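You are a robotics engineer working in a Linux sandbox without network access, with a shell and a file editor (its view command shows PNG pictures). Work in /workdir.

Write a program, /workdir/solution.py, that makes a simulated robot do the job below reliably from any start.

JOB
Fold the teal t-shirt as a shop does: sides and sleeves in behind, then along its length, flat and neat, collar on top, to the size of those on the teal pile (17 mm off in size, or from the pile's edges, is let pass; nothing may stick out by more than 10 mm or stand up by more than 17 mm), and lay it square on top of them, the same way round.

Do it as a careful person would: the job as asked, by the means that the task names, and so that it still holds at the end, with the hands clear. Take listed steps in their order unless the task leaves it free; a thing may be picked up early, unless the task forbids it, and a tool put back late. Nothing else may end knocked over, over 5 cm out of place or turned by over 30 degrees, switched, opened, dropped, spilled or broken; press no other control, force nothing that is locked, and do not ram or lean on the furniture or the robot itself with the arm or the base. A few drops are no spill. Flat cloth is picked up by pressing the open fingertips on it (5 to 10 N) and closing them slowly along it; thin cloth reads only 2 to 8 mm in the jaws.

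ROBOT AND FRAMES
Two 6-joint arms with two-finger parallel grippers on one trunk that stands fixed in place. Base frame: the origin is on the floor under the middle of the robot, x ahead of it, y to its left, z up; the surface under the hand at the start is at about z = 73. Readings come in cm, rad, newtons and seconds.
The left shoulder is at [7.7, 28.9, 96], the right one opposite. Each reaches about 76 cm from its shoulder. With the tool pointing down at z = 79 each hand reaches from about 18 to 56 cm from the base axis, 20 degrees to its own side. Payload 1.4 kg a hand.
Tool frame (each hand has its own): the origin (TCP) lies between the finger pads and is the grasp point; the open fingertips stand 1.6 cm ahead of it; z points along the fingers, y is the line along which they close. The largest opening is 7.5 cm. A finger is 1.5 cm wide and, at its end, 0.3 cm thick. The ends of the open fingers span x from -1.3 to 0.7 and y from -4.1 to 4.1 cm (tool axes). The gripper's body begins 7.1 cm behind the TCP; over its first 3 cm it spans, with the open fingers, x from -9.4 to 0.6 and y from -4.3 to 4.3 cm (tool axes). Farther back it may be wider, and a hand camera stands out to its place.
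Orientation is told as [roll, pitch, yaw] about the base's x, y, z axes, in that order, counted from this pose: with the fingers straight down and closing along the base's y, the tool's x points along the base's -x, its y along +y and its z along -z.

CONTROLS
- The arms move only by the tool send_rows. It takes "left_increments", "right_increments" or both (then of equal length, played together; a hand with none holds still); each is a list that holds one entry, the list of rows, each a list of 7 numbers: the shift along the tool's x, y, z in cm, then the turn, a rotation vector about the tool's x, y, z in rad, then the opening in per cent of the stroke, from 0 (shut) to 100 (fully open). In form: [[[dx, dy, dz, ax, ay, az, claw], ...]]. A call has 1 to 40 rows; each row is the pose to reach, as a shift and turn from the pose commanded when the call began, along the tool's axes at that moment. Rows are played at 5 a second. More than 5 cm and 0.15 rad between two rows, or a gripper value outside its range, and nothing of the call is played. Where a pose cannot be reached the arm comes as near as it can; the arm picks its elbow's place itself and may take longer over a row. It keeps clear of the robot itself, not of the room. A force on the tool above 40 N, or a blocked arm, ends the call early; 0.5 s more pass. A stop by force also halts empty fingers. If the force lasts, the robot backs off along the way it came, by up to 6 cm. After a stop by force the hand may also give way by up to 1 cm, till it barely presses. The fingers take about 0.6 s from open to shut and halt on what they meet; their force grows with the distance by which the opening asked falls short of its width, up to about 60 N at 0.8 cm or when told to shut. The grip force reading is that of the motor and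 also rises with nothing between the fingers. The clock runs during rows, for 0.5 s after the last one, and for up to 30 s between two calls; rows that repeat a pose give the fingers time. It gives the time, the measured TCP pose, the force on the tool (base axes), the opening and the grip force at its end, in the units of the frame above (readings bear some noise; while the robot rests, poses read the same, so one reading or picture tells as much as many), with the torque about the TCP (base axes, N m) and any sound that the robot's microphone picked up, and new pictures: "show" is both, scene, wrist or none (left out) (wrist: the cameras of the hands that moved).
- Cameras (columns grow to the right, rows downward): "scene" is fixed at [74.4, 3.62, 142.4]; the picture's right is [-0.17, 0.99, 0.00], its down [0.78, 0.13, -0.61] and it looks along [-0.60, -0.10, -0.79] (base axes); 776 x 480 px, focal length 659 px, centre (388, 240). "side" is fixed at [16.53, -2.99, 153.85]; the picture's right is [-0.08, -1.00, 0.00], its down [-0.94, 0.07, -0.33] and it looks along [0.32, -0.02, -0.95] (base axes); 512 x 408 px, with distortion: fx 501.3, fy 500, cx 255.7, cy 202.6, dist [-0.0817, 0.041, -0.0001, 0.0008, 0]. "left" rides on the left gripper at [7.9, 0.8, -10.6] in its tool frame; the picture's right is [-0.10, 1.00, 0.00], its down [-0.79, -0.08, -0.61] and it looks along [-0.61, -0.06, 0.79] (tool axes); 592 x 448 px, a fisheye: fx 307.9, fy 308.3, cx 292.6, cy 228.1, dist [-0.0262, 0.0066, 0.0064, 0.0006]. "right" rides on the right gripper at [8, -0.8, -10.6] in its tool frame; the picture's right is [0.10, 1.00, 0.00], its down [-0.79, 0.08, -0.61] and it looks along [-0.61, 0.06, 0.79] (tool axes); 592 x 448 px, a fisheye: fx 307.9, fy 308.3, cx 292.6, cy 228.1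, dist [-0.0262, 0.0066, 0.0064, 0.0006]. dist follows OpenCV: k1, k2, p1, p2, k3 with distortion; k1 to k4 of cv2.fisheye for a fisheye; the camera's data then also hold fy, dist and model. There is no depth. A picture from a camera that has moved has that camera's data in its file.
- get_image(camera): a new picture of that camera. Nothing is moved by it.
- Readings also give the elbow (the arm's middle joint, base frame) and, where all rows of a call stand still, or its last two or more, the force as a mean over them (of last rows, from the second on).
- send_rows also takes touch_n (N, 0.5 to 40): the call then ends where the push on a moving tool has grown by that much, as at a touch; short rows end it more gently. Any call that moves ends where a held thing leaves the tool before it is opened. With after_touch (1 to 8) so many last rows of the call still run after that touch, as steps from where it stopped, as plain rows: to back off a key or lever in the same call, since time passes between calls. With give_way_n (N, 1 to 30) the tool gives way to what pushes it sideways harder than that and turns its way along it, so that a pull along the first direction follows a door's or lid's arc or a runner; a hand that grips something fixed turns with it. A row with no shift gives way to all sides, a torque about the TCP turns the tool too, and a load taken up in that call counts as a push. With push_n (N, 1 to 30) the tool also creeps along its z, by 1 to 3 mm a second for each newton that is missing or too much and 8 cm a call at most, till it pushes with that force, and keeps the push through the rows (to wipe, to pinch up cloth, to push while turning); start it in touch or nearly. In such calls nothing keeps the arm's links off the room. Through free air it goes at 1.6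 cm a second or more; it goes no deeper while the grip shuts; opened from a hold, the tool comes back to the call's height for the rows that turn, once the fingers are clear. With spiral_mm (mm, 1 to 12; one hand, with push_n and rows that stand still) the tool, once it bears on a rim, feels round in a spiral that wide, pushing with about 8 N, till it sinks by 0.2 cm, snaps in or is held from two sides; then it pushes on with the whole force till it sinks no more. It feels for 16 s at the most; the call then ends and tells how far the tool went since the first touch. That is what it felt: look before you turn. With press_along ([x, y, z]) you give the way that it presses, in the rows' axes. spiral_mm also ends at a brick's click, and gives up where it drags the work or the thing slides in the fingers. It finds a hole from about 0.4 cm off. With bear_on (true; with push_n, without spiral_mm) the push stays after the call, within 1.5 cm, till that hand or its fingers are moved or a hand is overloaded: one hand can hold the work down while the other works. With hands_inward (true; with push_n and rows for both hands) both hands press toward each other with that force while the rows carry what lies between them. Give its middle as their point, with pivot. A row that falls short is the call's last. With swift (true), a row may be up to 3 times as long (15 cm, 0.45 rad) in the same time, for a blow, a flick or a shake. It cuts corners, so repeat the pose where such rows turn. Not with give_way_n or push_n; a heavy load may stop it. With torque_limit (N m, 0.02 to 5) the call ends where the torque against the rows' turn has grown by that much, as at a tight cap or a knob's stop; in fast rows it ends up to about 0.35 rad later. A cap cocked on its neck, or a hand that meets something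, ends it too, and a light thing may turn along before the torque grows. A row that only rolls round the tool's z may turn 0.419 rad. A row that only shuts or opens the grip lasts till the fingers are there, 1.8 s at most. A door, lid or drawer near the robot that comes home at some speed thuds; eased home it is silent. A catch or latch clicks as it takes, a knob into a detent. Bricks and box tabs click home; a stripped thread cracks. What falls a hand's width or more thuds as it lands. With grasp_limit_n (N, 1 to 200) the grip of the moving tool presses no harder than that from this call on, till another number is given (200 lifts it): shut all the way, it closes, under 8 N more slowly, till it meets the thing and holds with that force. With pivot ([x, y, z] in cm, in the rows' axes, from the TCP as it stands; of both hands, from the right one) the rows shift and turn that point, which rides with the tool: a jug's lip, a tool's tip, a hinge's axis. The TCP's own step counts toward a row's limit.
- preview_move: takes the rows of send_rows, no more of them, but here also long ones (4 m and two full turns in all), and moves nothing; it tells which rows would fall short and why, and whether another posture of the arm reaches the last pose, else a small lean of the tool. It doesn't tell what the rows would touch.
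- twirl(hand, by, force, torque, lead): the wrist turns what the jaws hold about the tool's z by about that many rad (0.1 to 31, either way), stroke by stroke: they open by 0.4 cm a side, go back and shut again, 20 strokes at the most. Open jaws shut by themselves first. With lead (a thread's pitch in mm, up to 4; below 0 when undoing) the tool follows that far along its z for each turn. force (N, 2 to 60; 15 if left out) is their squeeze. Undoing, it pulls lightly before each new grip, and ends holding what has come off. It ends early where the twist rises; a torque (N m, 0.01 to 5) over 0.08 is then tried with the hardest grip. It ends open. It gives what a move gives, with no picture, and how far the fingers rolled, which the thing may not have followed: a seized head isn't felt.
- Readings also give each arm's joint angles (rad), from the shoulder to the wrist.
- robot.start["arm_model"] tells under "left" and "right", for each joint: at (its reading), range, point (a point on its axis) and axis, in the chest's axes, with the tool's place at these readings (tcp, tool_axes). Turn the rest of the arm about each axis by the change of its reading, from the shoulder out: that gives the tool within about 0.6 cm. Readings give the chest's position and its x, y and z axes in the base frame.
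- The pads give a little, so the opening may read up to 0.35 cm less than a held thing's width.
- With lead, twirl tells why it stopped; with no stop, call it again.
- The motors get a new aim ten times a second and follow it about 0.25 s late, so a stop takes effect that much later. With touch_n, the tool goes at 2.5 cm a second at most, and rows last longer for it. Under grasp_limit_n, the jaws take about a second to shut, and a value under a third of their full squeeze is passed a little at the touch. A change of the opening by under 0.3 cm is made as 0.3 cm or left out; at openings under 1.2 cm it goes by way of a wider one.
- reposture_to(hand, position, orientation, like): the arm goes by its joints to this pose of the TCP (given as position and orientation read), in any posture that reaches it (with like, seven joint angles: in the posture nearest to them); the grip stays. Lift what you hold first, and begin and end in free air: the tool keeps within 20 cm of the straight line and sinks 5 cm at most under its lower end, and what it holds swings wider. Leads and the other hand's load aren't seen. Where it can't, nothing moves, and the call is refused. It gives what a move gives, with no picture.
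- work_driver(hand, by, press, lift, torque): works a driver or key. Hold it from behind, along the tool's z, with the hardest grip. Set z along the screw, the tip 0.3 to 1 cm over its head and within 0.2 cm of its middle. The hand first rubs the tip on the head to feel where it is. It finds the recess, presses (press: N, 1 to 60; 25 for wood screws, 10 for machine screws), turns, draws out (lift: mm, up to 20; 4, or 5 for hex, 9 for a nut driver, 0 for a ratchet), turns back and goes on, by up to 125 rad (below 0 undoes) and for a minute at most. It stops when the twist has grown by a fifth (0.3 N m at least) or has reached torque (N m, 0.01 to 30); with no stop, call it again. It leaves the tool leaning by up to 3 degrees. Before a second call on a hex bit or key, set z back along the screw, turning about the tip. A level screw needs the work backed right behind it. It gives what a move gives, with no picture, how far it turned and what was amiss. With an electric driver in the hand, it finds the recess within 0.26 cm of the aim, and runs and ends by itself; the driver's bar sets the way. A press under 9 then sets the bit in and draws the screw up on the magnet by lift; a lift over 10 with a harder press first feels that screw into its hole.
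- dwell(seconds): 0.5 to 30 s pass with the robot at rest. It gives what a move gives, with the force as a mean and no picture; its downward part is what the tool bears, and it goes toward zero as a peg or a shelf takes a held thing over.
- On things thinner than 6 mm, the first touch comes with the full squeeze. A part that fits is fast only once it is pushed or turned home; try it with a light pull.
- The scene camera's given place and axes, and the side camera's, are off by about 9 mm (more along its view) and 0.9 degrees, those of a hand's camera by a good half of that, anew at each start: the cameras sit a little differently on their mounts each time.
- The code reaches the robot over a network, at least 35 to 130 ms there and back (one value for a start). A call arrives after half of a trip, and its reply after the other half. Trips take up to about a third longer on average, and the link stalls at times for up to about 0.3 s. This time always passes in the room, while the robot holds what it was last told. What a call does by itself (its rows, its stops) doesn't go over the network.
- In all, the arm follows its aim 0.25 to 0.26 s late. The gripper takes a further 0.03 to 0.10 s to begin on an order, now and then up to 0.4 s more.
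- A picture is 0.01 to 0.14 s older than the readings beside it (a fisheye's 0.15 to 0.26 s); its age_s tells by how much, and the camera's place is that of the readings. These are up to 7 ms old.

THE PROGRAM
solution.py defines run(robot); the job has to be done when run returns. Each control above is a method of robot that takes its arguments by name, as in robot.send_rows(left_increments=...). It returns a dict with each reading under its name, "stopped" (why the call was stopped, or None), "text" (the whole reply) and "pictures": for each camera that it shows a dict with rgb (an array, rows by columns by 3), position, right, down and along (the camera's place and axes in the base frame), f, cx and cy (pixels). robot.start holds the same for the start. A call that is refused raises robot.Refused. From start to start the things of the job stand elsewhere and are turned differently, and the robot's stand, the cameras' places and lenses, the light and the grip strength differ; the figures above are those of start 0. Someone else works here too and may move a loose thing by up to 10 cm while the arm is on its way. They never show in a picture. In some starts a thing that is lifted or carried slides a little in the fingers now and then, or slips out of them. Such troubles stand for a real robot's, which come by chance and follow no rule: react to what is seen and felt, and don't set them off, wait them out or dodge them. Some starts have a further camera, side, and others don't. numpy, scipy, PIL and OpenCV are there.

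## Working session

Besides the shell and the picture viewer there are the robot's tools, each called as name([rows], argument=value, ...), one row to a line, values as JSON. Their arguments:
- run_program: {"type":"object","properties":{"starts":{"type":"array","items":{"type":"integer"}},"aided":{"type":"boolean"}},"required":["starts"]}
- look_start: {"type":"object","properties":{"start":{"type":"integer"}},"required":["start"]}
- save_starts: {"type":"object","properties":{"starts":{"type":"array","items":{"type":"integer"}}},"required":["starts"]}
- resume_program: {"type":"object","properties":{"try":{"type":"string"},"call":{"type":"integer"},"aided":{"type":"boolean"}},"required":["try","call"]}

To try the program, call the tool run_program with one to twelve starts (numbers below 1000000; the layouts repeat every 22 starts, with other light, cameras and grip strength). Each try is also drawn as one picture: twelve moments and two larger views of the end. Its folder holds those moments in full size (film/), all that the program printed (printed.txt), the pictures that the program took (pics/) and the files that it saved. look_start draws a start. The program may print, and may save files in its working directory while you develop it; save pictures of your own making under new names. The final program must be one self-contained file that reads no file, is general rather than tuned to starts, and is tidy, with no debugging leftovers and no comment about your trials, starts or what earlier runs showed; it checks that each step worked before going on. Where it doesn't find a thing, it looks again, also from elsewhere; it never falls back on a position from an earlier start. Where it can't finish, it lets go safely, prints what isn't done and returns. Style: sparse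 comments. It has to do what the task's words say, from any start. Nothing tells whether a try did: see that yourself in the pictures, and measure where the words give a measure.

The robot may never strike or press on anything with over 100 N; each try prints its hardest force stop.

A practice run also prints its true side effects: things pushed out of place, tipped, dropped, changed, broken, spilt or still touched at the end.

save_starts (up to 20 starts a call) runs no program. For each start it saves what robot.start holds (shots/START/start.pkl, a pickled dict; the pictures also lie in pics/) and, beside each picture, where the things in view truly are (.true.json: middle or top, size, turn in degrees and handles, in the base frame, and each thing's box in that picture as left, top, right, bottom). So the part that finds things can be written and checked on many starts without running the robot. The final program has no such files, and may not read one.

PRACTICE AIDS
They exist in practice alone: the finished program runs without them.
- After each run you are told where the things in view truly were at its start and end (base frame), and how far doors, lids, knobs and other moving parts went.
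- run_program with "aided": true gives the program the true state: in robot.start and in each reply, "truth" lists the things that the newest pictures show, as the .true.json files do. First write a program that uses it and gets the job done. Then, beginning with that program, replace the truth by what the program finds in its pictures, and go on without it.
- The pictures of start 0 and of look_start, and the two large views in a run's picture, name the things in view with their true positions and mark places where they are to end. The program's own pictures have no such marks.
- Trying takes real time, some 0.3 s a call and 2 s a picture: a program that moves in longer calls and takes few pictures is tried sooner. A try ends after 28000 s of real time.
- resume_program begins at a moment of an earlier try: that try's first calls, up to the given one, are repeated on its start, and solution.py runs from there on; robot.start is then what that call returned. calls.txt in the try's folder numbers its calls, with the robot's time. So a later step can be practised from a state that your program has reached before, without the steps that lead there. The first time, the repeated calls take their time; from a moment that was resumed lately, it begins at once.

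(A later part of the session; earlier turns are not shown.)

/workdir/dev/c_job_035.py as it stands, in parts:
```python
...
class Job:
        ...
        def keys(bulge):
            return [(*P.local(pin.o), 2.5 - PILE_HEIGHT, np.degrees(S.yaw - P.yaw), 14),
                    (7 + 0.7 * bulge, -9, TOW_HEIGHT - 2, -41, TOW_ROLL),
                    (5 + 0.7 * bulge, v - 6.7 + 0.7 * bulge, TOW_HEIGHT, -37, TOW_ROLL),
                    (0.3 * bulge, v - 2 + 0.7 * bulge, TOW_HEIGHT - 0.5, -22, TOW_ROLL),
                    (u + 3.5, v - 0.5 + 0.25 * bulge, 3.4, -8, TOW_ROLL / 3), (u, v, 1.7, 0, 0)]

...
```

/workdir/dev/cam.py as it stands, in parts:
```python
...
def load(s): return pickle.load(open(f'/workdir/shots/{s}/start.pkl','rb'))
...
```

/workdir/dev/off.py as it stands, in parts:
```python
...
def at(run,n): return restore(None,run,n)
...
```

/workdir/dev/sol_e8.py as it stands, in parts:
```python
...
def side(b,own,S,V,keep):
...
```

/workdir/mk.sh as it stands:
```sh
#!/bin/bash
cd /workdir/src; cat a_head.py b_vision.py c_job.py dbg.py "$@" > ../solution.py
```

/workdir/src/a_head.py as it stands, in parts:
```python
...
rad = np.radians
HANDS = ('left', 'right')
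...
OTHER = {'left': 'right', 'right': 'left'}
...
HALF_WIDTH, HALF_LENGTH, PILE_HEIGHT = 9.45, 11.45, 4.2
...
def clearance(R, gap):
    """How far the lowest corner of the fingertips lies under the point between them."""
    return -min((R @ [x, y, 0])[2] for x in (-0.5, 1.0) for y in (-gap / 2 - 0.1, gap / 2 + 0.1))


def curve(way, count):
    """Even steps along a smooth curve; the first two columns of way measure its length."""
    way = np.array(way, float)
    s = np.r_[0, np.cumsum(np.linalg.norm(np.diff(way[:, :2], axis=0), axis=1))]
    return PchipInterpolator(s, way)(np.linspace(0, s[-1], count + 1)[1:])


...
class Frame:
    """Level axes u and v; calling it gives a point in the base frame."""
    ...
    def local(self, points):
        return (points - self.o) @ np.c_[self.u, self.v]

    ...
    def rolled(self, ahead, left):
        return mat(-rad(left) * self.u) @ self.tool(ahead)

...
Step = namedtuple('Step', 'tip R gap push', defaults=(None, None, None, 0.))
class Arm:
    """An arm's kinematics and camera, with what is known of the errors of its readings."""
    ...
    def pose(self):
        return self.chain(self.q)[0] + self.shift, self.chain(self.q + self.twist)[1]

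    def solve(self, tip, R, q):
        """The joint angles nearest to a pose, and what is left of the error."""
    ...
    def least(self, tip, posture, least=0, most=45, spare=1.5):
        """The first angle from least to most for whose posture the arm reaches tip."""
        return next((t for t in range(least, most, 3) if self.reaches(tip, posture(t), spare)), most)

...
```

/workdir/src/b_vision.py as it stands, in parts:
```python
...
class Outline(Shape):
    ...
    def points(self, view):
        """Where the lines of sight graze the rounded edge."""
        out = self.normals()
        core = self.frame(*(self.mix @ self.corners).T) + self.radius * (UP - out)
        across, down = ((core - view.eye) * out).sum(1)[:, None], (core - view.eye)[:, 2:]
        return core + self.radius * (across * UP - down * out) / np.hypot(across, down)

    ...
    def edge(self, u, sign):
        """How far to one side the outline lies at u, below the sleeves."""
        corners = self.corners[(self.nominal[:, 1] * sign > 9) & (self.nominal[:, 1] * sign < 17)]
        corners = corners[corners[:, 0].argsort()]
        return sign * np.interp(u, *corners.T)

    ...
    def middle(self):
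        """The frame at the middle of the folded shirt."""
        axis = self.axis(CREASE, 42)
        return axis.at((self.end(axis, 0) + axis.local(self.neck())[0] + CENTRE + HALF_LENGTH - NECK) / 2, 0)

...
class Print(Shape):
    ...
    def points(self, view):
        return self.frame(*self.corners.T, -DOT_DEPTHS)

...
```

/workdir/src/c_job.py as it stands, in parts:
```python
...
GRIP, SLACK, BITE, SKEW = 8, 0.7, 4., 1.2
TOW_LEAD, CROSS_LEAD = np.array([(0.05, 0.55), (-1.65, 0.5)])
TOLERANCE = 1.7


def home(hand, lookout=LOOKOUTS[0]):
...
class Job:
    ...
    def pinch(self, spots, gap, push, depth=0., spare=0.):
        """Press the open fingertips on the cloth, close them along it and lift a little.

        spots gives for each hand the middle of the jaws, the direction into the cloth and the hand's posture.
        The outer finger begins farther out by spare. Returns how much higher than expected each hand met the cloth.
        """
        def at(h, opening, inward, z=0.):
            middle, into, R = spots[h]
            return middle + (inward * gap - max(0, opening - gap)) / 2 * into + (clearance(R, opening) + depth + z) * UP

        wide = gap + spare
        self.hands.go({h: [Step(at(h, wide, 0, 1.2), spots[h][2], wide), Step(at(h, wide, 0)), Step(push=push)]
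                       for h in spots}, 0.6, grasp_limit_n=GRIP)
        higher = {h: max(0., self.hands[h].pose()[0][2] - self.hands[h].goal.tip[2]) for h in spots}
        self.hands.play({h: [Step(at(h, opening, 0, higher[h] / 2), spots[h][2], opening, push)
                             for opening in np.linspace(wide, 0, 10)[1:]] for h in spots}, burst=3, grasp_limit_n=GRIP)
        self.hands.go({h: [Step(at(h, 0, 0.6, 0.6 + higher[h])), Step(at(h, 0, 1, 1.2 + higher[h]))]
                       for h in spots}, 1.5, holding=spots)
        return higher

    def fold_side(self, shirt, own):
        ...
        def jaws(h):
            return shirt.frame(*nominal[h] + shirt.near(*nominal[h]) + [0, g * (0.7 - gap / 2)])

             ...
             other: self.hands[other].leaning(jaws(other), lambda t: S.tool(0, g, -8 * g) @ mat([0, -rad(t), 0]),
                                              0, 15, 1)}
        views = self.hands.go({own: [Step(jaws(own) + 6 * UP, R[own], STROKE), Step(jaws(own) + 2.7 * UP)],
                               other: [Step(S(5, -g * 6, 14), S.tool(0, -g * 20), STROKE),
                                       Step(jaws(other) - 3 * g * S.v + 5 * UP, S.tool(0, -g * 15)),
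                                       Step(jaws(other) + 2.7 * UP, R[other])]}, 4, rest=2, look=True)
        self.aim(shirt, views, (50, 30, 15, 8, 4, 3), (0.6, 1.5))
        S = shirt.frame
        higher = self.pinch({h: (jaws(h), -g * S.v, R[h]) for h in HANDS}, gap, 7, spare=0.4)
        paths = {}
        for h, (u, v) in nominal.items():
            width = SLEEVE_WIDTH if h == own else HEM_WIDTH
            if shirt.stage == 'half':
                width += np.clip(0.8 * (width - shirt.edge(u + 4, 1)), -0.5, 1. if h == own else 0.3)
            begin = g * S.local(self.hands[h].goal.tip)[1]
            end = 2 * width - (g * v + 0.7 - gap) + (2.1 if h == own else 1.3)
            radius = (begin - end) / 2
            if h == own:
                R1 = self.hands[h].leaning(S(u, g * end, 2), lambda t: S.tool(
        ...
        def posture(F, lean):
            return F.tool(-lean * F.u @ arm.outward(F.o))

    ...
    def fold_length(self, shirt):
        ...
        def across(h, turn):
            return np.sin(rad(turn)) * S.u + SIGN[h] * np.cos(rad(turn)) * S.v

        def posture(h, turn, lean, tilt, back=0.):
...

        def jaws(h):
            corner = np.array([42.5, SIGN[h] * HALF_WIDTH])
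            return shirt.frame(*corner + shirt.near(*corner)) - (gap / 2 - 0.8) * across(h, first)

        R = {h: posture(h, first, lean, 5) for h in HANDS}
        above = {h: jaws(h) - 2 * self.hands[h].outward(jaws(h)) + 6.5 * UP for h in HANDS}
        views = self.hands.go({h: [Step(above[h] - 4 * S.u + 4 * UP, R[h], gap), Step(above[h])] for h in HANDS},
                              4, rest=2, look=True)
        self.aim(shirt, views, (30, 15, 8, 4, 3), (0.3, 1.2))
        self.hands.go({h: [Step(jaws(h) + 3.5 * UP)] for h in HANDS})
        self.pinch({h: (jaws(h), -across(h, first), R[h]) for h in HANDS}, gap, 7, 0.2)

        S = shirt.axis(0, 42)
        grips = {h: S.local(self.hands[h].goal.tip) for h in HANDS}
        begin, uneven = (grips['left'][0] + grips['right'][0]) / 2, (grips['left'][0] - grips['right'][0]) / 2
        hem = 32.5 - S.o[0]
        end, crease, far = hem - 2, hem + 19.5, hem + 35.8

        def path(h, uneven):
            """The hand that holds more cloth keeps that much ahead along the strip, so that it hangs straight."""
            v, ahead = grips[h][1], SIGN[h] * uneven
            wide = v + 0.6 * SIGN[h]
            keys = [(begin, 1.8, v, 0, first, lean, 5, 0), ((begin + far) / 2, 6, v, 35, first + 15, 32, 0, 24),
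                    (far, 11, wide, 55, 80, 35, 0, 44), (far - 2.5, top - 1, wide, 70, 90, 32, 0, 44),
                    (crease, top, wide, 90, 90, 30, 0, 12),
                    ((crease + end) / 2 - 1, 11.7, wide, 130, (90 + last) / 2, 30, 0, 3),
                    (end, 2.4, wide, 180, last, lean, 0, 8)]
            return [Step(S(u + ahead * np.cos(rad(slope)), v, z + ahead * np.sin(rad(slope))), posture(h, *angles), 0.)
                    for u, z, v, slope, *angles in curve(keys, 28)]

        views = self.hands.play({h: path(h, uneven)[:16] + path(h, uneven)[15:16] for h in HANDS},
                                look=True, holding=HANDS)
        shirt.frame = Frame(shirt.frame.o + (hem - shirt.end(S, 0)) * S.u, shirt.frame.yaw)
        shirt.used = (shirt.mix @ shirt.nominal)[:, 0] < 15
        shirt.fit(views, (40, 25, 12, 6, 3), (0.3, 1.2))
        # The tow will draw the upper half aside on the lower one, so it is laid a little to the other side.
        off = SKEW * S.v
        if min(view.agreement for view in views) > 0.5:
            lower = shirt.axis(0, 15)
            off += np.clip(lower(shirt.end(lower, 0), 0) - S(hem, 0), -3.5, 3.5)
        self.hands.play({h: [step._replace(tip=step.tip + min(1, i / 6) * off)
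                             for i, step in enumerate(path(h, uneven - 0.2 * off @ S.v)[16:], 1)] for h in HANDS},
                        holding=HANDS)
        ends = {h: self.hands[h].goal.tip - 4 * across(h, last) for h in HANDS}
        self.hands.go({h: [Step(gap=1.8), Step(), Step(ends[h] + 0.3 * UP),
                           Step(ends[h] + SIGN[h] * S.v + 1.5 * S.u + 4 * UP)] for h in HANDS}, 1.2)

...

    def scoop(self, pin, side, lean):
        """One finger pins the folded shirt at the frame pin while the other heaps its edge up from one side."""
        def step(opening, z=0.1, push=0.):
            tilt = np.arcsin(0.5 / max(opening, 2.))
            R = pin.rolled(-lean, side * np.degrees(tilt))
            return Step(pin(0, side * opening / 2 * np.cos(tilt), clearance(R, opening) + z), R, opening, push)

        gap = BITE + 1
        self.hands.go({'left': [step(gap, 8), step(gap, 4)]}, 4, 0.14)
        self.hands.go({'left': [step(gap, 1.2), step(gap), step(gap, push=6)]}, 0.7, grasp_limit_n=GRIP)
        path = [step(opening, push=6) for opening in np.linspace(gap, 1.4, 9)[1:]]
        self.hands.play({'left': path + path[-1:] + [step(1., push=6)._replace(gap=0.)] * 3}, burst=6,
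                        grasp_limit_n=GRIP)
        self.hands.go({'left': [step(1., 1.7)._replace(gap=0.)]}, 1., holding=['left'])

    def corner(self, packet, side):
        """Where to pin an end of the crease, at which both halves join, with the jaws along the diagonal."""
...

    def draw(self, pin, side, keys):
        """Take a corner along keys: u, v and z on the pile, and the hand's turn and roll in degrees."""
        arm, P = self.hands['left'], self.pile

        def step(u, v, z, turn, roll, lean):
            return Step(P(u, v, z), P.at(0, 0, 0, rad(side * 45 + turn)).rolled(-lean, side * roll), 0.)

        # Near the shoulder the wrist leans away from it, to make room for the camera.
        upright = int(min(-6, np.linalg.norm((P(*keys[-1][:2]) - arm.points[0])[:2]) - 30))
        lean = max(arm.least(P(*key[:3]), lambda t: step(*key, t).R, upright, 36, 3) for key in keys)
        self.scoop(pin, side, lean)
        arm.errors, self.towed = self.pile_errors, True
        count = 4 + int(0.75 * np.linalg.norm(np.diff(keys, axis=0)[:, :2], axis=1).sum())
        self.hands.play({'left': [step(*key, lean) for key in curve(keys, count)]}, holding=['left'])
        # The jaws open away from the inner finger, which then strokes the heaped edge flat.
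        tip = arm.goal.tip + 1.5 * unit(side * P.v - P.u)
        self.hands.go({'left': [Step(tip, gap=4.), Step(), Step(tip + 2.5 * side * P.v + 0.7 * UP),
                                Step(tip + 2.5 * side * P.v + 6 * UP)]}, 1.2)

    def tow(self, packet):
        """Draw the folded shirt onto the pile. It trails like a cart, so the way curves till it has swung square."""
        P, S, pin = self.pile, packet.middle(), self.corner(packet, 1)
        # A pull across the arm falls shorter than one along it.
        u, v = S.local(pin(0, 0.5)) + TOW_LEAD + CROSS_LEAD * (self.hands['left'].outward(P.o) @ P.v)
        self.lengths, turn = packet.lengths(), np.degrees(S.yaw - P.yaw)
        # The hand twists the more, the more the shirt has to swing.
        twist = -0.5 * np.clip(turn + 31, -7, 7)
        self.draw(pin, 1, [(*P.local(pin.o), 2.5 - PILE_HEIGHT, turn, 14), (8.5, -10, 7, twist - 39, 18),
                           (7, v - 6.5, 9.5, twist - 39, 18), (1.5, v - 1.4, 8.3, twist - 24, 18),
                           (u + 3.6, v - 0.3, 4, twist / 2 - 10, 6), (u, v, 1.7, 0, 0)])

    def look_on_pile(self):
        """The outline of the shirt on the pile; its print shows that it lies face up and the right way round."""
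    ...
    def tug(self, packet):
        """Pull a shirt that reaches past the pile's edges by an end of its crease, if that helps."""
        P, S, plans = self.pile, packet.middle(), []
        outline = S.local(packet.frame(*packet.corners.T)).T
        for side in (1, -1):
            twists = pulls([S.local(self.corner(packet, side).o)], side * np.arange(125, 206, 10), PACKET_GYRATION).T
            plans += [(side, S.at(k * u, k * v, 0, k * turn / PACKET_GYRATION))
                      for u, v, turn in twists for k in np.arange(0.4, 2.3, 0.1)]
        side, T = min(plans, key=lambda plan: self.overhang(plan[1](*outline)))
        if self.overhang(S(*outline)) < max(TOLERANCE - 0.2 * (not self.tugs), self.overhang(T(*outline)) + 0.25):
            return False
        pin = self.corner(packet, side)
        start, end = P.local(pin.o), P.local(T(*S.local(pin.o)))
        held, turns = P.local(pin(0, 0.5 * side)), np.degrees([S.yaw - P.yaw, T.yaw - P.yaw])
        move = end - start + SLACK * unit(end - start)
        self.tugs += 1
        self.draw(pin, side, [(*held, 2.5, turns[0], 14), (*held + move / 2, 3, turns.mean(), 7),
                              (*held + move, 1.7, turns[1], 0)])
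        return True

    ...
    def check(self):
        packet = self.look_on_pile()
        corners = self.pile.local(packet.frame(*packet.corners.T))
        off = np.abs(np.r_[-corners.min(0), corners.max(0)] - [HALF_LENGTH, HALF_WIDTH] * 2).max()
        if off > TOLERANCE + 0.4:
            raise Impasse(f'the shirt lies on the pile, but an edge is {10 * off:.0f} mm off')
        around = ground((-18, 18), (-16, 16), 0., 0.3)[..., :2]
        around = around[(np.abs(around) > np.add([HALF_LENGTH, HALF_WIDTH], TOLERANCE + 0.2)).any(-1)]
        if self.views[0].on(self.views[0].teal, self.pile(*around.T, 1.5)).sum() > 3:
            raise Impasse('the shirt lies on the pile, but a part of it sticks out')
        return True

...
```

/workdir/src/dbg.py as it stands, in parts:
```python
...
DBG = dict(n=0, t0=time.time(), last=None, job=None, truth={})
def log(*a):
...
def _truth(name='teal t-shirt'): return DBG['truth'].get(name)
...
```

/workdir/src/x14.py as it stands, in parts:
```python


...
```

```bash
cd /workdir && python3 - <<'E'
p='src/c_job.py'; s=open(p).read()
def rep(a,b):
    global s
    assert s.count(a)==1,a
    s=s.replace(a,b)
rep("""        higher = {h: max(0., self.hands[h].pose()[0][2] - self.hands[h].goal.tip[2]) for h in spots}
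""","""        met = {h: self.hands[h].pose()[0][2] - self.hands[h].goal.tip[2] for h in spots}
        higher = {h: max(0., met[h]) for h in spots}
""")
rep("""holding=spots)
        return higher
""","""holding=spots)
        return met
""")
rep("""        higher = self.pinch({h: (jaws(h), -g * S.v, R[h]) for h in HANDS}, gap, 7, spare=0.4)
        paths = {}
""","""        met = self.pinch({h: (jaws(h), -g * S.v, R[h]) for h in HANDS}, gap, 7, spare=0.4)
        higher, paths = {h: max(0., met[h]) for h in HANDS}, {}
""")
rep("""        self.pinch({h: (jaws(h), -across(h, first), R[h]) for h in HANDS}, gap, 7, 0.2)
""","""        met = self.pinch({h: (jaws(h), -across(h, first), R[h]) for h in HANDS}, gap, 7, 0.2)
        # Both hands met the cloth at one true height; if they carry it unevenly, the strip drifts aside.
        higher = {h: np.clip(met[h] - met[OTHER[h]], -2.5, 2.5) / 2 for h in HANDS}
""")
rep("""            return [Step(S(u + ahead * np.cos(rad(slope)), v, z + ahead * np.sin(rad(slope))), posture(h, *angles), 0.)
                    for u, z, v, slope, *angles in curve(keys, 28)]
""","""            return [Step(S(u + ahead * np.cos(rad(slope)), v, z + higher[h] + ahead * np.sin(rad(slope))),
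                         posture(h, *angles), 0.) for u, z, v, slope, *angles in curve(keys, 28)]
""")
rep("S(hem, 0), -3.5, 3.5)","S(hem, 0), -5, 5)")
rep('''    def scoop(self, pin, side, lean):
        """One finger pins the folded shirt at the frame pin while the other heaps its edge up from one side."""
        def step(opening, z=0.1, push=0.):
            tilt = np.arcsin(0.5 / max(opening, 2.))
''','''    def scoop(self, pin, side, lean, roll):
        """One finger pins the folded shirt at the frame pin while the other heaps its edge up from one side.

        The hand ends rolled by roll (degrees), so that the outer finger runs lower than the one on the cloth.
        """
        def step(opening, z=0.1, push=0.):
            tilt = np.arcsin(2 * np.sin(rad(roll)) / max(opening, 2.))
''')
rep("self.scoop(pin, side, lean)","self.scoop(pin, side, lean, keys[0][-1])")
rep("2.5 - PILE_HEIGHT, turn, 14), (8.5, -10, 7, twist - 39, 18),","2.5 - PILE_HEIGHT, turn, 14.5), (8.5, -10, 7, twist - 39, 18),")
rep("""        self.draw(pin, side, [(*held, 2.5, turns[0], 14), (*held + move / 2, 3, turns.mean(), 7),
""","""        # The jaws stay level here, since a low outer finger could hook the pile's edge.
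        self.draw(pin, side, [(*held, 2.5, turns[0], TUG_ROLL), (*held + move / 2, 3, turns.mean(), TUG_ROLL / 2),
""")
rep("TOLERANCE = 1.7\n","TOLERANCE = 1.7\nTUG_ROLL = 0\n")
open(p,'w').write(s)
E
grep -E "^#" runs/048_*/log.txt | sed -n '1p;$p'; grep -E "^(#|PLACED|REL)" runs/052_start414/log.txt | tail -26 | cut -c1-100; cat src/x17.py
```

```text
#53 scoop t=144.0 real=8  
#61 hover t=164.4 real=236  
#59 scoop t=167.0 real=1951  
#60 scoop t=168.5 real=1972  
#61 draw t=172.3 real=2017  
#62 draw t=175.9 real=2058  
#63 draw t=178.8 real=2085  
#64 hover t=181.6 real=2089  
#65 hover t=183.4 real=2091  
PLACED tow [ 0.64 -0.48] -3.2 edges [-0.21  0.82  1.05 -0.53]
REL centre [-0.5, -0.4, 1.2] corners [[-10.6, 8.1, 1.1], [-10.0, -8.8, 1.0], [10.5, -9.0, 3.1], [9.7
#66 pat t=184.9 real=2093  
#67 pat t=188.1 real=2110  
#68 pat t=189.3 real=2111  
#69 pat t=192.5 real=2129  
#70 pat t=194.3 real=2132  
#71 pat t=197.5 real=2150  
#72 pat t=199.2 real=2152  
#73 pat t=202.4 real=2175  
#74 pat t=203.6 real=2177  
#75 pat t=206.8 real=2194  
#76 pat t=208.6 real=2196  
#77 pat t=211.8 real=2212  
#78 hover t=214.3 real=2215  
#79 hover t=216.1 real=2219  
PLACED pat [ 0.57 -0.48] -2.6 edges [-0.24  1.02  0.93 -0.44]
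REL centre [-0.3, -0.4, 1.1] corners [[-10.6, 8.1, 1.0], [-10.2, -8.8, 0.6], [10.5, -9.4, 2.8], [9.8
#80 go_home t=218.7 real=2222  

def experiment(robot):
    q = open('/workdir/dev/queue.txt').read().split('\n'); open('/workdir/dev/queue.txt', 'w').write('\n'.join(q[1:]))
    run_, n, code = q[0].split(' ', 2); log('TUNE', q[0])
    J = restore(robot, run_, int(n) - 1); v0 = J.views[0]; J = restore(robot, run_, n); views = [v0, J.views[0]]; arm = J.hands['left']
    v0.arm = arm
    packet = find_shirt(views, J.pile, ['packet']).fit(views, (30, 15, 8, 4, 3), (0.3, 1.)); arm.adopt(views[-1]); rel()
    P, S, pin = J.pile, packet.middle(), J.corner(packet, 1); p = _truth('folded teal t-shirt'); Q = Frame((*p['centre'][:2], 77.2), rad(p['yaw'] + 90))
    u, v = S.local(pin(0, 0.5)) + TOW_LEAD; J.lengths = packet.lengths(); pu, pv = P.local(pin.o)
    J.draw(pin, 1, [(pu, pv, 2.5 - PILE_HEIGHT, np.degrees(S.yaw - P.yaw), 14)] + eval(code))
    J.look_on_pile(); p = _truth('folded teal t-shirt'); log('NOTE pile', Q.local(np.array(p['centre'])), (p['yaw'] + 90 - np.degrees(Q.yaw) + 180) % 360 - 180)
```

```bash
cd /workdir && python3 - <<'E'
p='src/c_job.py'; s=open(p).read()
def rep(a,b):
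    global s
    assert s.count(a)==1,a
    s=s.replace(a,b)
rep("[(0.05, 0.55), (-1.65, 0.5)]","[(-0.15, 0.55), (-1.65, 0.5)]")
rep("self.pile(*around.T, 1.5)","self.pile(*around.T, 1.)")
rep("""        self.draw(pin, side, [(*held, 2.5, turns[0], TUG_ROLL), (*held + move / 2, 3, turns.mean(), TUG_ROLL / 2),
""","""        self.draw(pin, side, [(*held, 2.5, turns[0], 0), (*held + move / 2, 3, turns.mean(), 0),
""")
rep("TUG_ROLL = 0\n","")
open(p,'w').write(s)
E
cat > src/x19.py <<'E'
def _force(self, packet, side, move):
    P, S, pin = self.pile, packet.middle(), self.corner(packet, side); held = P.local(pin(0, 0.5 * side)); t = np.degrees(S.yaw - P.yaw); move = np.array(move)
    self.draw(pin, side, [(*held, 2.5, t, 0), (*held + move / 2, 3, t + side * 2, 0), (*held + move, 1.7, t + side * 4, 0)])
    return self.look_on_pile()
_do0 = Job.do
def _do(self):
    try: _do0(self)
    finally:
        if DBG.get('tag') == 'pat' and self.tugs < 2:
            log('EXTRA'); packet = self.look_on_pile()
            for side in (-1, 1): packet = _force(self, packet, side, (-1.5, -0.3 * side))
Job.do = _do
_rel0 = rel
def rel():
    _rel0(); p = _truth('folded teal t-shirt')
    if p: log('PILE', p['centre'], p['yaw'])
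E
./mk.sh x14.py x19.py && python3 dev/mock2.py q 4 9 18 2>&1 | grep -vE "^(PLACED|TUG)"; cat dev/t65.py; awk 'length>120{print FILENAME": "FNR}' src/c_job.py
```

```text
The shirt is folded and lies on the pile.
== 4 #106 go_home t=250.6
#9 fold_side t=27.6 gap 1.0 at 15/18 stand 1.3 swift elbow 35
#10 pinch t=30.2 gap 1.0 at 0/10 stand 0.8 elbow 35
#14 pinch t=34.8 gap 0.5 at 1/2 stand 2.0 swift elbow 41
GRIP [ 10.45 -27.51] -30.7 w [18.9, 18.9, 18.9]
WAY 1 [[6.4, -17.4], [8.5, -10.0], [7.0, 1.2], [1.5, 6.3], [-6.2, 7.4], [-9.8, 7.7]]
The shirt is folded and lies on the pile.
== 9 #102 go_home t=236.8
#16 pinch t=41.2 gap 2.3 at 0/10 stand 0.8 elbow 37
GRIP [ 10.45 -27.51] -30.7 w [18.9, 18.9, 18.9]
WAY 1 [[6.4, -17.4], [8.5, -10.0], [7.0, 1.2], [1.5, 6.3], [-6.2, 7.4], [-9.8, 7.7]]
The shirt is folded and lies on the pile.
== 18 #102 go_home t=236.6
#43 slide t=103.0 gap 14.2 at 11/16 stand 12.6 elbow 31
#50 survey t=120.2 gap 51.7 at 1/2 stand 15.7 swift elbow 41 lean 6
GRIP [ 10.45 -27.51] -30.7 w [18.9, 18.9, 18.9]
WAY 1 [[6.4, -17.4], [8.5, -10.0], [7.0, 1.4], [1.5, 6.5], [-6.9, 7.6], [-10.5, 7.9]]
#69 draw t=164.6 gap 52.3 at 0/12 stand 15.7 elbow 25
#78 draw t=182.8 gap 52.3 at 0/12 stand 15.7 elbow 25
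#87 draw t=201.0 gap 52.3 at 0/12 stand 15.7 elbow 25
exec(open('/workdir/dev/off.py').read())
import ast
for run in sum((runs(r) for r in sys.argv[1].split(',')),[]):
    T=open(path(run)+'/log.txt').read(); L=T.split('\n'); last=None; tug=None; w=None
    for i,l in enumerate(L):
        if l.startswith('TUG'): tug=(int(l.split()[1]),np.array(ast.literal_eval(l.split(' ',2)[2]))); k=0
        if tug and l.startswith('#') and ' scoop ' in l: w=float(re.search(r' w (\S+)',L[i+1]).group(1))
        if l.startswith('SETBACK'): tug=None
        if l.startswith('REL'):
            g=lambda a,b: np.array(ast.literal_eval(re.search(a+r' (\[.*?\]) '+b,l).group(1)))
            now=dict(c=g('centre','corners')[:2],k=g('corners','neck')[:,:2],n=g('neck','hem')[:2],h=g('hem','top')[:,:2].mean(0))
            if tug:
                s,keys=tug; pick=lambda K: K[np.argmax(K@[-1,s])]
                print(run.ljust(8),s,'w %.2f'%w,'hand',(keys[2]-keys[0]).round(1),'corner',(pick(now['k'])-pick(last['k'])).round(1),'com',(now['c']-last['c']).round(1),'neck',(now['n']-last['n']).round(1),'hem',(now['h']-last['h']).round(1)); tug=None
            last=now
```

```bash
cd /workdir && cat > dev/t77.py <<'E'
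exec(open('/workdir/dev/off.py').read())
from cam import load
PILES={0:(43.7,36.8,-18),1:(47.7,38.8,5),2:(35.9,41.8,0),3:(32,32,8),4:(40.1,60.3,18),5:(46.9,44.9,-29),6:(46.9,41.3,12),7:(48.6,40.3,18),8:(38.9,30.3,7),9:(30.8,44.9,5),10:(40.6,59.8,2),11:(53.2,46.5,15),12:(50.8,46.6,19),13:(44,42,27),14:(46.2,39.7,-7),15:(49,42.5,9),16:(34.5,35.8,0),17:(41.5,55.5,-21),18:(43.5,47.5,-29),19:(34,49.2,31),20:(37.5,42.2,19),21:(45.2,46.9,-21)}
os.chdir('/workdir'); arm=Arm('left',load(18)); print(np.degrees(arm.low),np.degrees(arm.high))
for n,(x,y,a) in PILES.items():
    P=Frame((x,y,77.2),rad(a)); out=[]
    for side in (-1,1):
        pin=P.at(-10.6,side*8.8,0,side*np.pi/4).at(0,-side*BITE); held=P.local(pin(0,0.5*side)); keys=[(*held,2.5,0,0),(*held+[-1.5,0],1.7,0,0)]
        st=lambda u,v,z,turn,roll,lean: Step(P(u,v,z),P.at(0,0,0,rad(side*45+turn)).rolled(-lean,side*roll),0.)
        upright=int(min(-6,np.linalg.norm((P(*keys[-1][:2])-arm.points[0])[:2])-30)); lean=max(arm.least(P(*k[:3]),lambda t:st(*k,t).R,upright,36,3) for k in keys); r=[]
        for op,roll,z in ((5,0,8),(5,0,0),(5,5.7,0),(1.4,14,0)):
            R=pin.rolled(-lean,side*roll); q,e=arm.solve(pin(0,side*op/2,clearance(R,op)+z),R,arm.at); r.append('%3.0f/%.1f'%(np.degrees(q[2]),np.degrees(e/3)))
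        out.append(f'side {side:2d} lean {lean:3d} '+' '.join(r)+' '+str(np.degrees(q).round().astype(int)))
    print(str(n).rjust(2),' | '.join(out))
E
python3 dev/t77.py
```

```text
[-148.  -88.    2.  -88.    2. -118.] [173. 118. 175.  88. 178. 118.]
 0 side -1 lean  -6 119/0.0 127/0.0 132/0.0 135/0.0 [ 10  18 135  19 103 -53] | side  1 lean  -6  80/0.0  87/0.0  87/0.0  87/0.0 [-32  46  87  54  77  -7]
 1 side -1 lean  -6  94/0.0 101/0.0 105/0.0 108/0.0 [  9  34 108  35 105 -30] | side  1 lean  -6  83/0.0  90/0.0  93/0.0  95/0.0 [-33  42  95  45  75  16]
 2 side -1 lean  -8 128/0.0 136/0.0 140/0.0 142/0.0 [  7  13 142  22 106 -38] | side  1 lean  -6 104/0.0 111/0.0 111/0.0 110/0.0 [-48  33 110  43  76  -5]
 3 side -1 lean -11 124/0.0 131/0.0 132/0.0 132/0.0 [ 31  21 132  36 105  -3] | side  1 lean -12 127/0.0 134/0.0 136/0.0 137/0.0 [-41  19 137  34  74   9]
 4 side -1 lean  -6  97/0.0 104/0.0 110/0.0 114/0.0 [-25  31 114  27 103 -52] | side  1 lean  -6  51/0.0  61/0.0  62/0.0  63/0.0 [-61  59  63  64  76   1]
 5 side -1 lean  -6 115/0.0 123/0.0 129/0.0 134/0.0 [-11  19 134  13  97 -85] | side  1 lean   0  46/0.0  58/0.0  53/0.0  48/0.0 [-37  66  48  71  77 -21]
 6 side -1 lean  -6  92/0.0  99/0.0 103/0.0 105/0.0 [  6  36 105  38 105 -26] | side  1 lean  -6  86/0.0  94/0.0  97/0.0  99/0.0 [-37  40  99  43  75  19]
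 7 side -1 lean  -6  81/0.0  88/0.0  91/0.0  93/0.0 [  7  43  93  45 105 -19] | side  1 lean  -6  88/0.0  95/0.0  99/0.0 102/0.0 [-34  38 102  39  75  28]
 8 side -1 lean  -6 111/0.0 118/0.0 120/0.0 121/0.0 [ 27  27 121  36 105  -9] | side  1 lean  -6 119/0.0 127/0.0 129/0.0 131/0.0 [-29  21 131  28  75  22]
 9 side -1 lean -12 135/0.0 143/0.0 146/0.0 149/0.0 [  2  10 149  22 108 -36] | side  1 lean  -6 109/0.0 117/0.0 116/0.0 115/0.0 [-59  31 115  43  77 -11]
10 side -1 lean  -6 106/0.0 113/0.0 119/0.0 124/0.0 [-28  25 124  19 100 -72] | side  1 lean   0  45/0.0  58/0.0  55/0.0  53/0.0 [-58  63  53  67  76 -12]
11 side -1 lean  -6  64/0.0  73/0.0  78/0.0  82/0.0 [ -1  49  82  47 105 -31] | side  1 lean  -6  53/0.0  63/0.0  68/0.0  71/0.0 [-37  54  71  55  75  22]
12 side -1 lean  -6  71/0.0  79/0.0  83/0.0  87/0.0 [ -1  46  87  46 105 -27] | side  1 lean  -6  68/0.0  76/0.0  81/0.0  84/0.0 [-39  48  84  48  75  24]
13 side -1 lean  -6  90/0.0  97/0.0  99/0.0 100/0.0 [  5  39 100  44 105 -12] | side  1 lean  -6 104/0.0 111/0.0 115/0.0 118/0.0 [-40  29 118  31  75  31]
14 side -1 lean  -6 107/0.0 114/0.0 119/0.0 123/0.0 [  6  26 123  25 104 -46] | side  1 lean  -6  75/0.0  83/0.0  84/0.0  84/0.0 [-35  48  84  54  76   2]
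15 side -1 lean  -6  87/0.0  95/0.0  99/0.0 102/0.0 [  4  38 102  38 105 -32] | side  1 lean  -6  74/0.0  82/0.0  85/0.0  87/0.0 [-37  46  87  48  75  16]
16 side -1 lean -11 127/0.0 134/0.0 136/0.0 138/0.0 [ 22  17 138  29 107 -21] | side  1 lean  -7 116/0.0 124/0.0 124/0.0 124/0.0 [-42  25 124  37  76   1]
17 side -1 lean  -6 117/0.0 124/0.0 131/0.0 136/0.0 [-31  18 136  12  94 -97] | side  1 lean   3  43/0.0  56/0.0  48/0.0  41/0.0 [-52  69  41  74  76 -28]
18 side -1 lean  -6 122/0.0 130/0.0 136/0.0 141/0.0 [-18  15 141  10  95 -92] | side  1 lean  -3  46/0.0  58/0.0  52/0.0  46/0.0 [-41  67  46  76  79 -26]
19 side -1 lean  -6 115/0.0 122/0.0 125/0.0 127/0.0 [ -7  23 127  31 105 -20] | side  1 lean  -6 111/0.0 118/0.0 120/0.0 121/0.0 [-62  27 121  35  75  13]
20 side -1 lean  -6 114/0.0 122/0.0 124/0.0 126/0.0 [  6  24 126  31 105 -19] | side  1 lean  -6 112/0.0 119/0.0 121/0.0 122/0.0 [-49  26 122  34  75  14]
21 side -1 lean  -6 116/0.0 123/0.0 129/0.0 134/0.0 [-12  19 134  14  99 -78] | side  1 lean  -3  49/0.0  61/0.0  57/0.0  54/0.0 [-41  63  54  70  78 -18]
```

run_program(starts=[892018,183771,263622,642459,402,407,292,380,319,361,562605,104821], aided=true)

```text
start 892018: the program ran to its end; ended at 293 s after 117 calls; force stops 0; side effects: none; picture: runs/054_start892018/film.png
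truly, at the start (base frame, cm): teal t-shirt middle [50.6, 0.9, 73.2], its own corners (two of the hem, then the upper outer ends) [[25.8, -13.2, 73.2], [29.3, 19.9, 73.2], [64.7, 24.8, 73.3], [59.4, -25.4, 73.3]], the middle of its top edge [70.8, -1.2, 73.2], 100% lying open; folded teal t-shirt middle [46.9, 41.3, 76.1], turned -78.0 degrees; folded teal t-shirt middle [48.3, 41.4, 74.0], turned -80.0 degrees
truly, at the end (base frame, cm): teal t-shirt middle [45.2, 41.6, 78.3], its own corners (two of the hem, then the upper outer ends) [[53.0, 44.6, 77.9], [55.1, 40.5, 78.8], [47.6, 45.0, 79.3], [42.4, 43.9, 78.7]], the middle of its top edge [56.6, 42.8, 77.3], 27% lying open; folded teal t-shirt middle [47.0, 41.3, 76.1], turned -78.0 degrees; folded teal t-shirt middle [48.3, 41.4, 74.0], turned -80.0 degrees
The shirt is folded and lies on the pile.

start 183771: the program ran to its end; ended at 257 s after 98 calls; force stops 0; side effects: none; picture: runs/054_start183771/film.png
truly, at the start (base frame, cm): teal t-shirt middle [51.7, 5.4, 73.2], its own corners (two of the hem, then the upper outer ends) [[29.1, -11.9, 73.2], [28.1, 21.4, 73.2], [62.4, 31.0, 73.3], [63.9, -19.5, 73.3]], the middle of its top edge [72.0, 6.0, 73.2], 100% lying open
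truly, at the end (base frame, cm): teal t-shirt middle [45.1, 46.9, 78.4], its own corners (two of the hem, then the upper outer ends) [[52.3, 44.0, 78.8], [51.8, 42.2, 78.3], [45.9, 46.6, 79.2], [45.5, 47.1, 77.8]], the middle of its top edge [56.2, 42.3, 77.3], 29% lying open; folded teal t-shirt middle [46.9, 45.0, 76.1], turned -119.0 degrees; folded teal t-shirt middle [47.2, 44.2, 74.0], turned -122.0 degrees
The shirt is folded and lies on the pile.

start 263622: the program ran to its end; ended at 265 s after 100 calls; force stops 0; side effects: none; picture: runs/054_start263622/film.png
truly, at the start (base frame, cm): teal t-shirt middle [42.9, 5.2, 73.2], its own corners (two of the hem, then the upper outer ends) [[17.8, -8.3, 73.2], [22.1, 24.7, 73.2], [57.5, 28.8, 73.3], [51.0, -21.3, 73.3]], the middle of its top edge [63.0, 2.6, 73.2], 100% lying open; folded teal t-shirt middle [43.5, 47.5, 76.1], turned -119.0 degrees; folded teal t-shirt middle [43.8, 46.8, 74.0], turned -122.0 degrees
truly, at the end (base frame, cm): teal t-shirt middle [42.0, 48.7, 78.3], its own corners (two of the hem, then the upper outer ends) [[50.6, 46.2, 77.9], [48.8, 41.6, 78.1], [42.4, 49.4, 78.5], [44.7, 48.1, 77.6]], the middle of its top edge [51.4, 43.0, 77.3], 28% lying open; folded teal t-shirt middle [43.5, 47.6, 76.1], turned -119.0 degrees; folded teal t-shirt middle [43.8, 46.8, 74.0], turned -122.0 degrees
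The shirt is folded and lies on the pile.

start 642459: the program ran to its end; ended at 254 s after 97 calls; force stops 0; side effects: none; picture: runs/054_start642459/film.png
truly, at the start (base frame, cm): teal t-shirt middle [43.4, -6.4, 73.2], its own corners (two of the hem, then the upper outer ends) [[19.3, -21.6, 73.2], [21.3, 11.6, 73.2], [56.5, 18.0, 73.3], [53.3, -32.3, 73.3]], the middle of its top edge [63.7, -7.7, 73.2], 100% lying open; folded teal t-shirt middle [49.0, 42.5, 76.1], turned -81.0 degrees; folded teal t-shirt middle [50.4, 42.5, 74.0], turned -84.0 degrees
truly, at the end (base frame, cm): teal t-shirt middle [46.5, 42.7, 78.4], its own corners (two of the hem, then the upper outer ends) [[54.2, 44.3, 78.4], [55.3, 41.6, 78.2], [49.5, 47.3, 79.3], [44.9, 48.1, 78.2]], the middle of its top edge [57.8, 44.4, 77.3], 28% lying open; folded teal t-shirt middle [49.0, 42.5, 76.1], turned -81.0 degrees; folded teal t-shirt middle [50.4, 42.5, 74.0], turned -84.0 degrees
The shirt is folded and lies on the pile.

start 402: the program ran to its end; ended at 336 s after 131 calls; force stops 0; side effects: none; picture: runs/054_start402/film.png
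truly, at the start (base frame, cm): teal t-shirt middle [50.6, 0.9, 73.2], its own corners (two of the hem, then the upper outer ends) [[25.8, -13.2, 73.2], [29.3, 19.9, 73.2], [64.7, 24.8, 73.3], [59.4, -25.4, 73.3]], the middle of its top edge [70.8, -1.2, 73.2], 100% lying open; folded teal t-shirt middle [46.9, 41.3, 76.1], turned -78.0 degrees; folded teal t-shirt middle [48.3, 41.4, 74.0], turned -80.0 degrees
truly, at the end (base frame, cm): teal t-shirt middle [44.3, 42.0, 78.4], its own corners (two of the hem, then the upper outer ends) [[51.3, 45.0, 78.1], [52.7, 41.2, 78.4], [44.6, 43.9, 78.8], [45.8, 46.0, 78.2]], the middle of its top edge [56.3, 42.8, 77.3], 29% lying open; folded teal t-shirt middle [46.9, 41.4, 76.1], turned -77.0 degrees; folded teal t-shirt middle [48.3, 41.4, 74.0], turned -80.0 degrees
The shirt is folded and lies on the pile.

start 407: the program ran to its end; ended at 256 s after 98 calls; force stops 0; side effects: none; picture: runs/054_start407/film.png
truly, at the start (base frame, cm): teal t-shirt middle [51.4, -2.6, 73.2], its own corners (two of the hem, then the upper outer ends) [[30.0, -21.4, 73.2], [26.8, 11.7, 73.2], [60.4, 23.6, 73.3], [65.3, -26.7, 73.3]], the middle of its top edge [71.6, -0.7, 73.2], 100% lying open; folded teal t-shirt middle [53.2, 46.5, 76.1], turned -75.0 degrees
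truly, at the end (base frame, cm): teal t-shirt middle [50.6, 45.9, 78.4], its own corners (two of the hem, then the upper outer ends) [[58.3, 51.2, 78.7], [58.1, 47.3, 78.5], [53.4, 49.3, 78.4], [53.3, 41.6, 78.1]], the middle of its top edge [61.8, 49.1, 77.3], 27% lying open; folded teal t-shirt middle [53.1, 46.6, 76.1], turned -74.0 degrees; folded teal t-shirt middle [54.5, 46.7, 74.0], turned -78.0 degrees
The shirt is folded and lies on the pile.

start 292: the program ran to its end; ended at 285 s after 115 calls; force stops 0; side effects: none; picture: runs/054_start292/film.png
truly, at the start (base frame, cm): teal t-shirt middle [50.6, 0.9, 73.2], its own corners (two of the hem, then the upper outer ends) [[25.8, -13.2, 73.2], [29.3, 19.9, 73.2], [64.7, 24.8, 73.3], [59.4, -25.4, 73.3]], the middle of its top edge [70.8, -1.2, 73.2], 100% lying open; folded teal t-shirt middle [46.9, 41.3, 76.1], turned -78.0 degrees; folded teal t-shirt middle [48.3, 41.4, 74.0], turned -80.0 degrees
truly, at the end (base frame, cm): teal t-shirt middle [44.8, 41.3, 78.3], its own corners (two of the hem, then the upper outer ends) [[52.6, 43.2, 78.6], [54.1, 40.0, 78.1], [46.0, 45.4, 79.0], [44.8, 46.2, 78.3]], the middle of its top edge [56.2, 42.7, 77.3], 28% lying open; folded teal t-shirt middle [46.9, 41.4, 76.1], turned -77.0 degrees; folded teal t-shirt middle [48.3, 41.4, 74.0], turned -80.0 degrees
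The shirt is folded and lies on the pile.

start 380: the program ran to its end; ended at 284 s after 108 calls; force stops 0; side effects: none; picture: runs/054_start380/film.png
truly, at the start (base frame, cm): teal t-shirt middle [50.6, 0.9, 73.2], its own corners (two of the hem, then the upper outer ends) [[25.8, -13.2, 73.2], [29.3, 19.9, 73.2], [64.7, 24.8, 73.3], [59.4, -25.4, 73.3]], the middle of its top edge [70.8, -1.2, 73.2], 100% lying open; folded teal t-shirt middle [46.9, 41.3, 76.1], turned -78.0 degrees; folded teal t-shirt middle [48.3, 41.4, 74.0], turned -80.0 degrees
truly, at the end (base frame, cm): teal t-shirt middle [45.0, 40.8, 78.4], its own corners (two of the hem, then the upper outer ends) [[54.0, 43.9, 78.3], [55.2, 40.2, 77.8], [47.1, 46.7, 79.1], [40.9, 41.8, 78.9]], the middle of its top edge [55.8, 44.2, 78.6], 25% lying open; folded teal t-shirt middle [47.0, 41.3, 76.1], turned -78.0 degrees; folded teal t-shirt middle [48.3, 41.4, 74.0], turned -80.0 degrees
The shirt is folded and lies on the pile.

start 319: the program ran to its end; ended at 258 s after 99 calls; force stops 0; side effects: none; picture: runs/054_start319/film.png
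truly, at the start (base frame, cm): teal t-shirt middle [51.4, -2.6, 73.2], its own corners (two of the hem, then the upper outer ends) [[30.0, -21.4, 73.2], [26.8, 11.7, 73.2], [60.4, 23.6, 73.3], [65.3, -26.7, 73.3]], the middle of its top edge [71.6, -0.7, 73.2], 100% lying open; folded teal t-shirt middle [53.2, 46.5, 76.1], turned -75.0 degrees; folded teal t-shirt middle [54.5, 46.7, 74.0], turned -78.0 degrees
truly, at the end (base frame, cm): teal t-shirt middle [49.9, 46.1, 78.4], its own corners (two of the hem, then the upper outer ends) [[57.5, 50.0, 78.1], [58.5, 47.3, 78.3], [51.0, 52.7, 78.9], [47.4, 52.6, 78.1]], the middle of its top edge [62.1, 45.5, 77.7], 26% lying open; folded teal t-shirt middle [53.1, 46.6, 76.1], turned -75.0 degrees; folded teal t-shirt middle [54.5, 46.7, 74.0], turned -78.0 degrees
The shirt is folded and lies on the pile.

start 361: the program ran to its end; ended at 280 s after 108 calls; force stops 0; side effects: none; picture: runs/054_start361/film.png
truly, at the start (base frame, cm): teal t-shirt middle [47.3, 10.7, 73.2], its own corners (two of the hem, then the upper outer ends) [[24.4, -6.3, 73.2], [23.9, 27.0, 73.2], [58.4, 36.1, 73.3], [59.2, -14.3, 73.3]], the middle of its top edge [67.6, 11.0, 73.2], 100% lying open; folded teal t-shirt middle [30.8, 44.9, 76.1], turned -85.0 degrees; folded teal t-shirt middle [32.2, 44.5, 74.0], turned -88.0 degrees
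truly, at the end (base frame, cm): teal t-shirt middle [29.5, 44.9, 78.2], its own corners (two of the hem, then the upper outer ends) [[36.6, 48.7, 78.0], [37.7, 42.2, 78.3], [28.6, 44.1, 77.7], [32.0, 48.7, 78.3]], the middle of its top edge [41.7, 43.0, 77.3], 29% lying open; folded teal t-shirt middle [32.0, 46.5, 76.1], turned -98.0 degrees; folded teal t-shirt middle [32.2, 44.6, 74.0], turned -92.0 degrees
Not done: the job broke off (the cloth is not in the fingers)

start 562605: the program ran to its end; ended at 252 s after 98 calls; force stops 0; side effects: none; picture: runs/054_start562605/film.png
truly, at the start (base frame, cm): teal t-shirt middle [51.2, -4.0, 73.2], its own corners (two of the hem, then the upper outer ends) [[29.2, -22.1, 73.2], [27.0, 11.2, 73.2], [61.0, 22.0, 73.3], [64.3, -28.4, 73.3]], the middle of its top edge [71.4, -2.7, 73.2], 100% lying open; folded teal t-shirt middle [45.2, 46.9, 76.1], turned -111.0 degrees; folded teal t-shirt middle [45.8, 46.2, 74.0], turned -113.0 degrees
truly, at the end (base frame, cm): teal t-shirt middle [42.4, 47.6, 78.3], its own corners (two of the hem, then the upper outer ends) [[50.8, 46.3, 78.2], [49.6, 43.1, 78.4], [44.3, 49.0, 78.9], [45.1, 48.0, 78.4]], the middle of its top edge [53.1, 42.9, 77.3], 29% lying open; folded teal t-shirt middle [45.3, 47.0, 76.1], turned -111.0 degrees; folded teal t-shirt middle [45.8, 46.2, 74.0], turned -113.0 degrees
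The shirt is folded and lies on the pile.

start 104821: the program ran to its end; ended at 258 s after 98 calls; force stops 0; side effects: none; picture: runs/054_start104821/film.png
truly, at the start (base frame, cm): teal t-shirt middle [46.5, 0.6, 73.2], its own corners (two of the hem, then the upper outer ends) [[25.5, -18.7, 73.2], [21.5, 14.4, 73.2], [54.9, 27.0, 73.3], [60.9, -23.1, 73.3]], the middle of its top edge [66.6, 3.0, 73.2], 100% lying open; folded teal t-shirt middle [44.0, 42.0, 76.1], turned -63.0 degrees; folded teal t-shirt middle [45.2, 41.4, 74.0], turned -65.0 degrees
truly, at the end (base frame, cm): teal t-shirt middle [41.7, 41.2, 78.3], its own corners (two of the hem, then the upper outer ends) [[48.4, 47.4, 78.5], [51.2, 44.6, 78.1], [42.8, 43.4, 78.0], [41.8, 41.6, 77.6]], the middle of its top edge [51.9, 45.3, 77.8], 29% lying open; folded teal t-shirt middle [44.0, 42.0, 76.1], turned -62.0 degrees; folded teal t-shirt middle [45.2, 41.4, 74.0], turned -65.0 degrees
The shirt is folded and lies on the pile.
```

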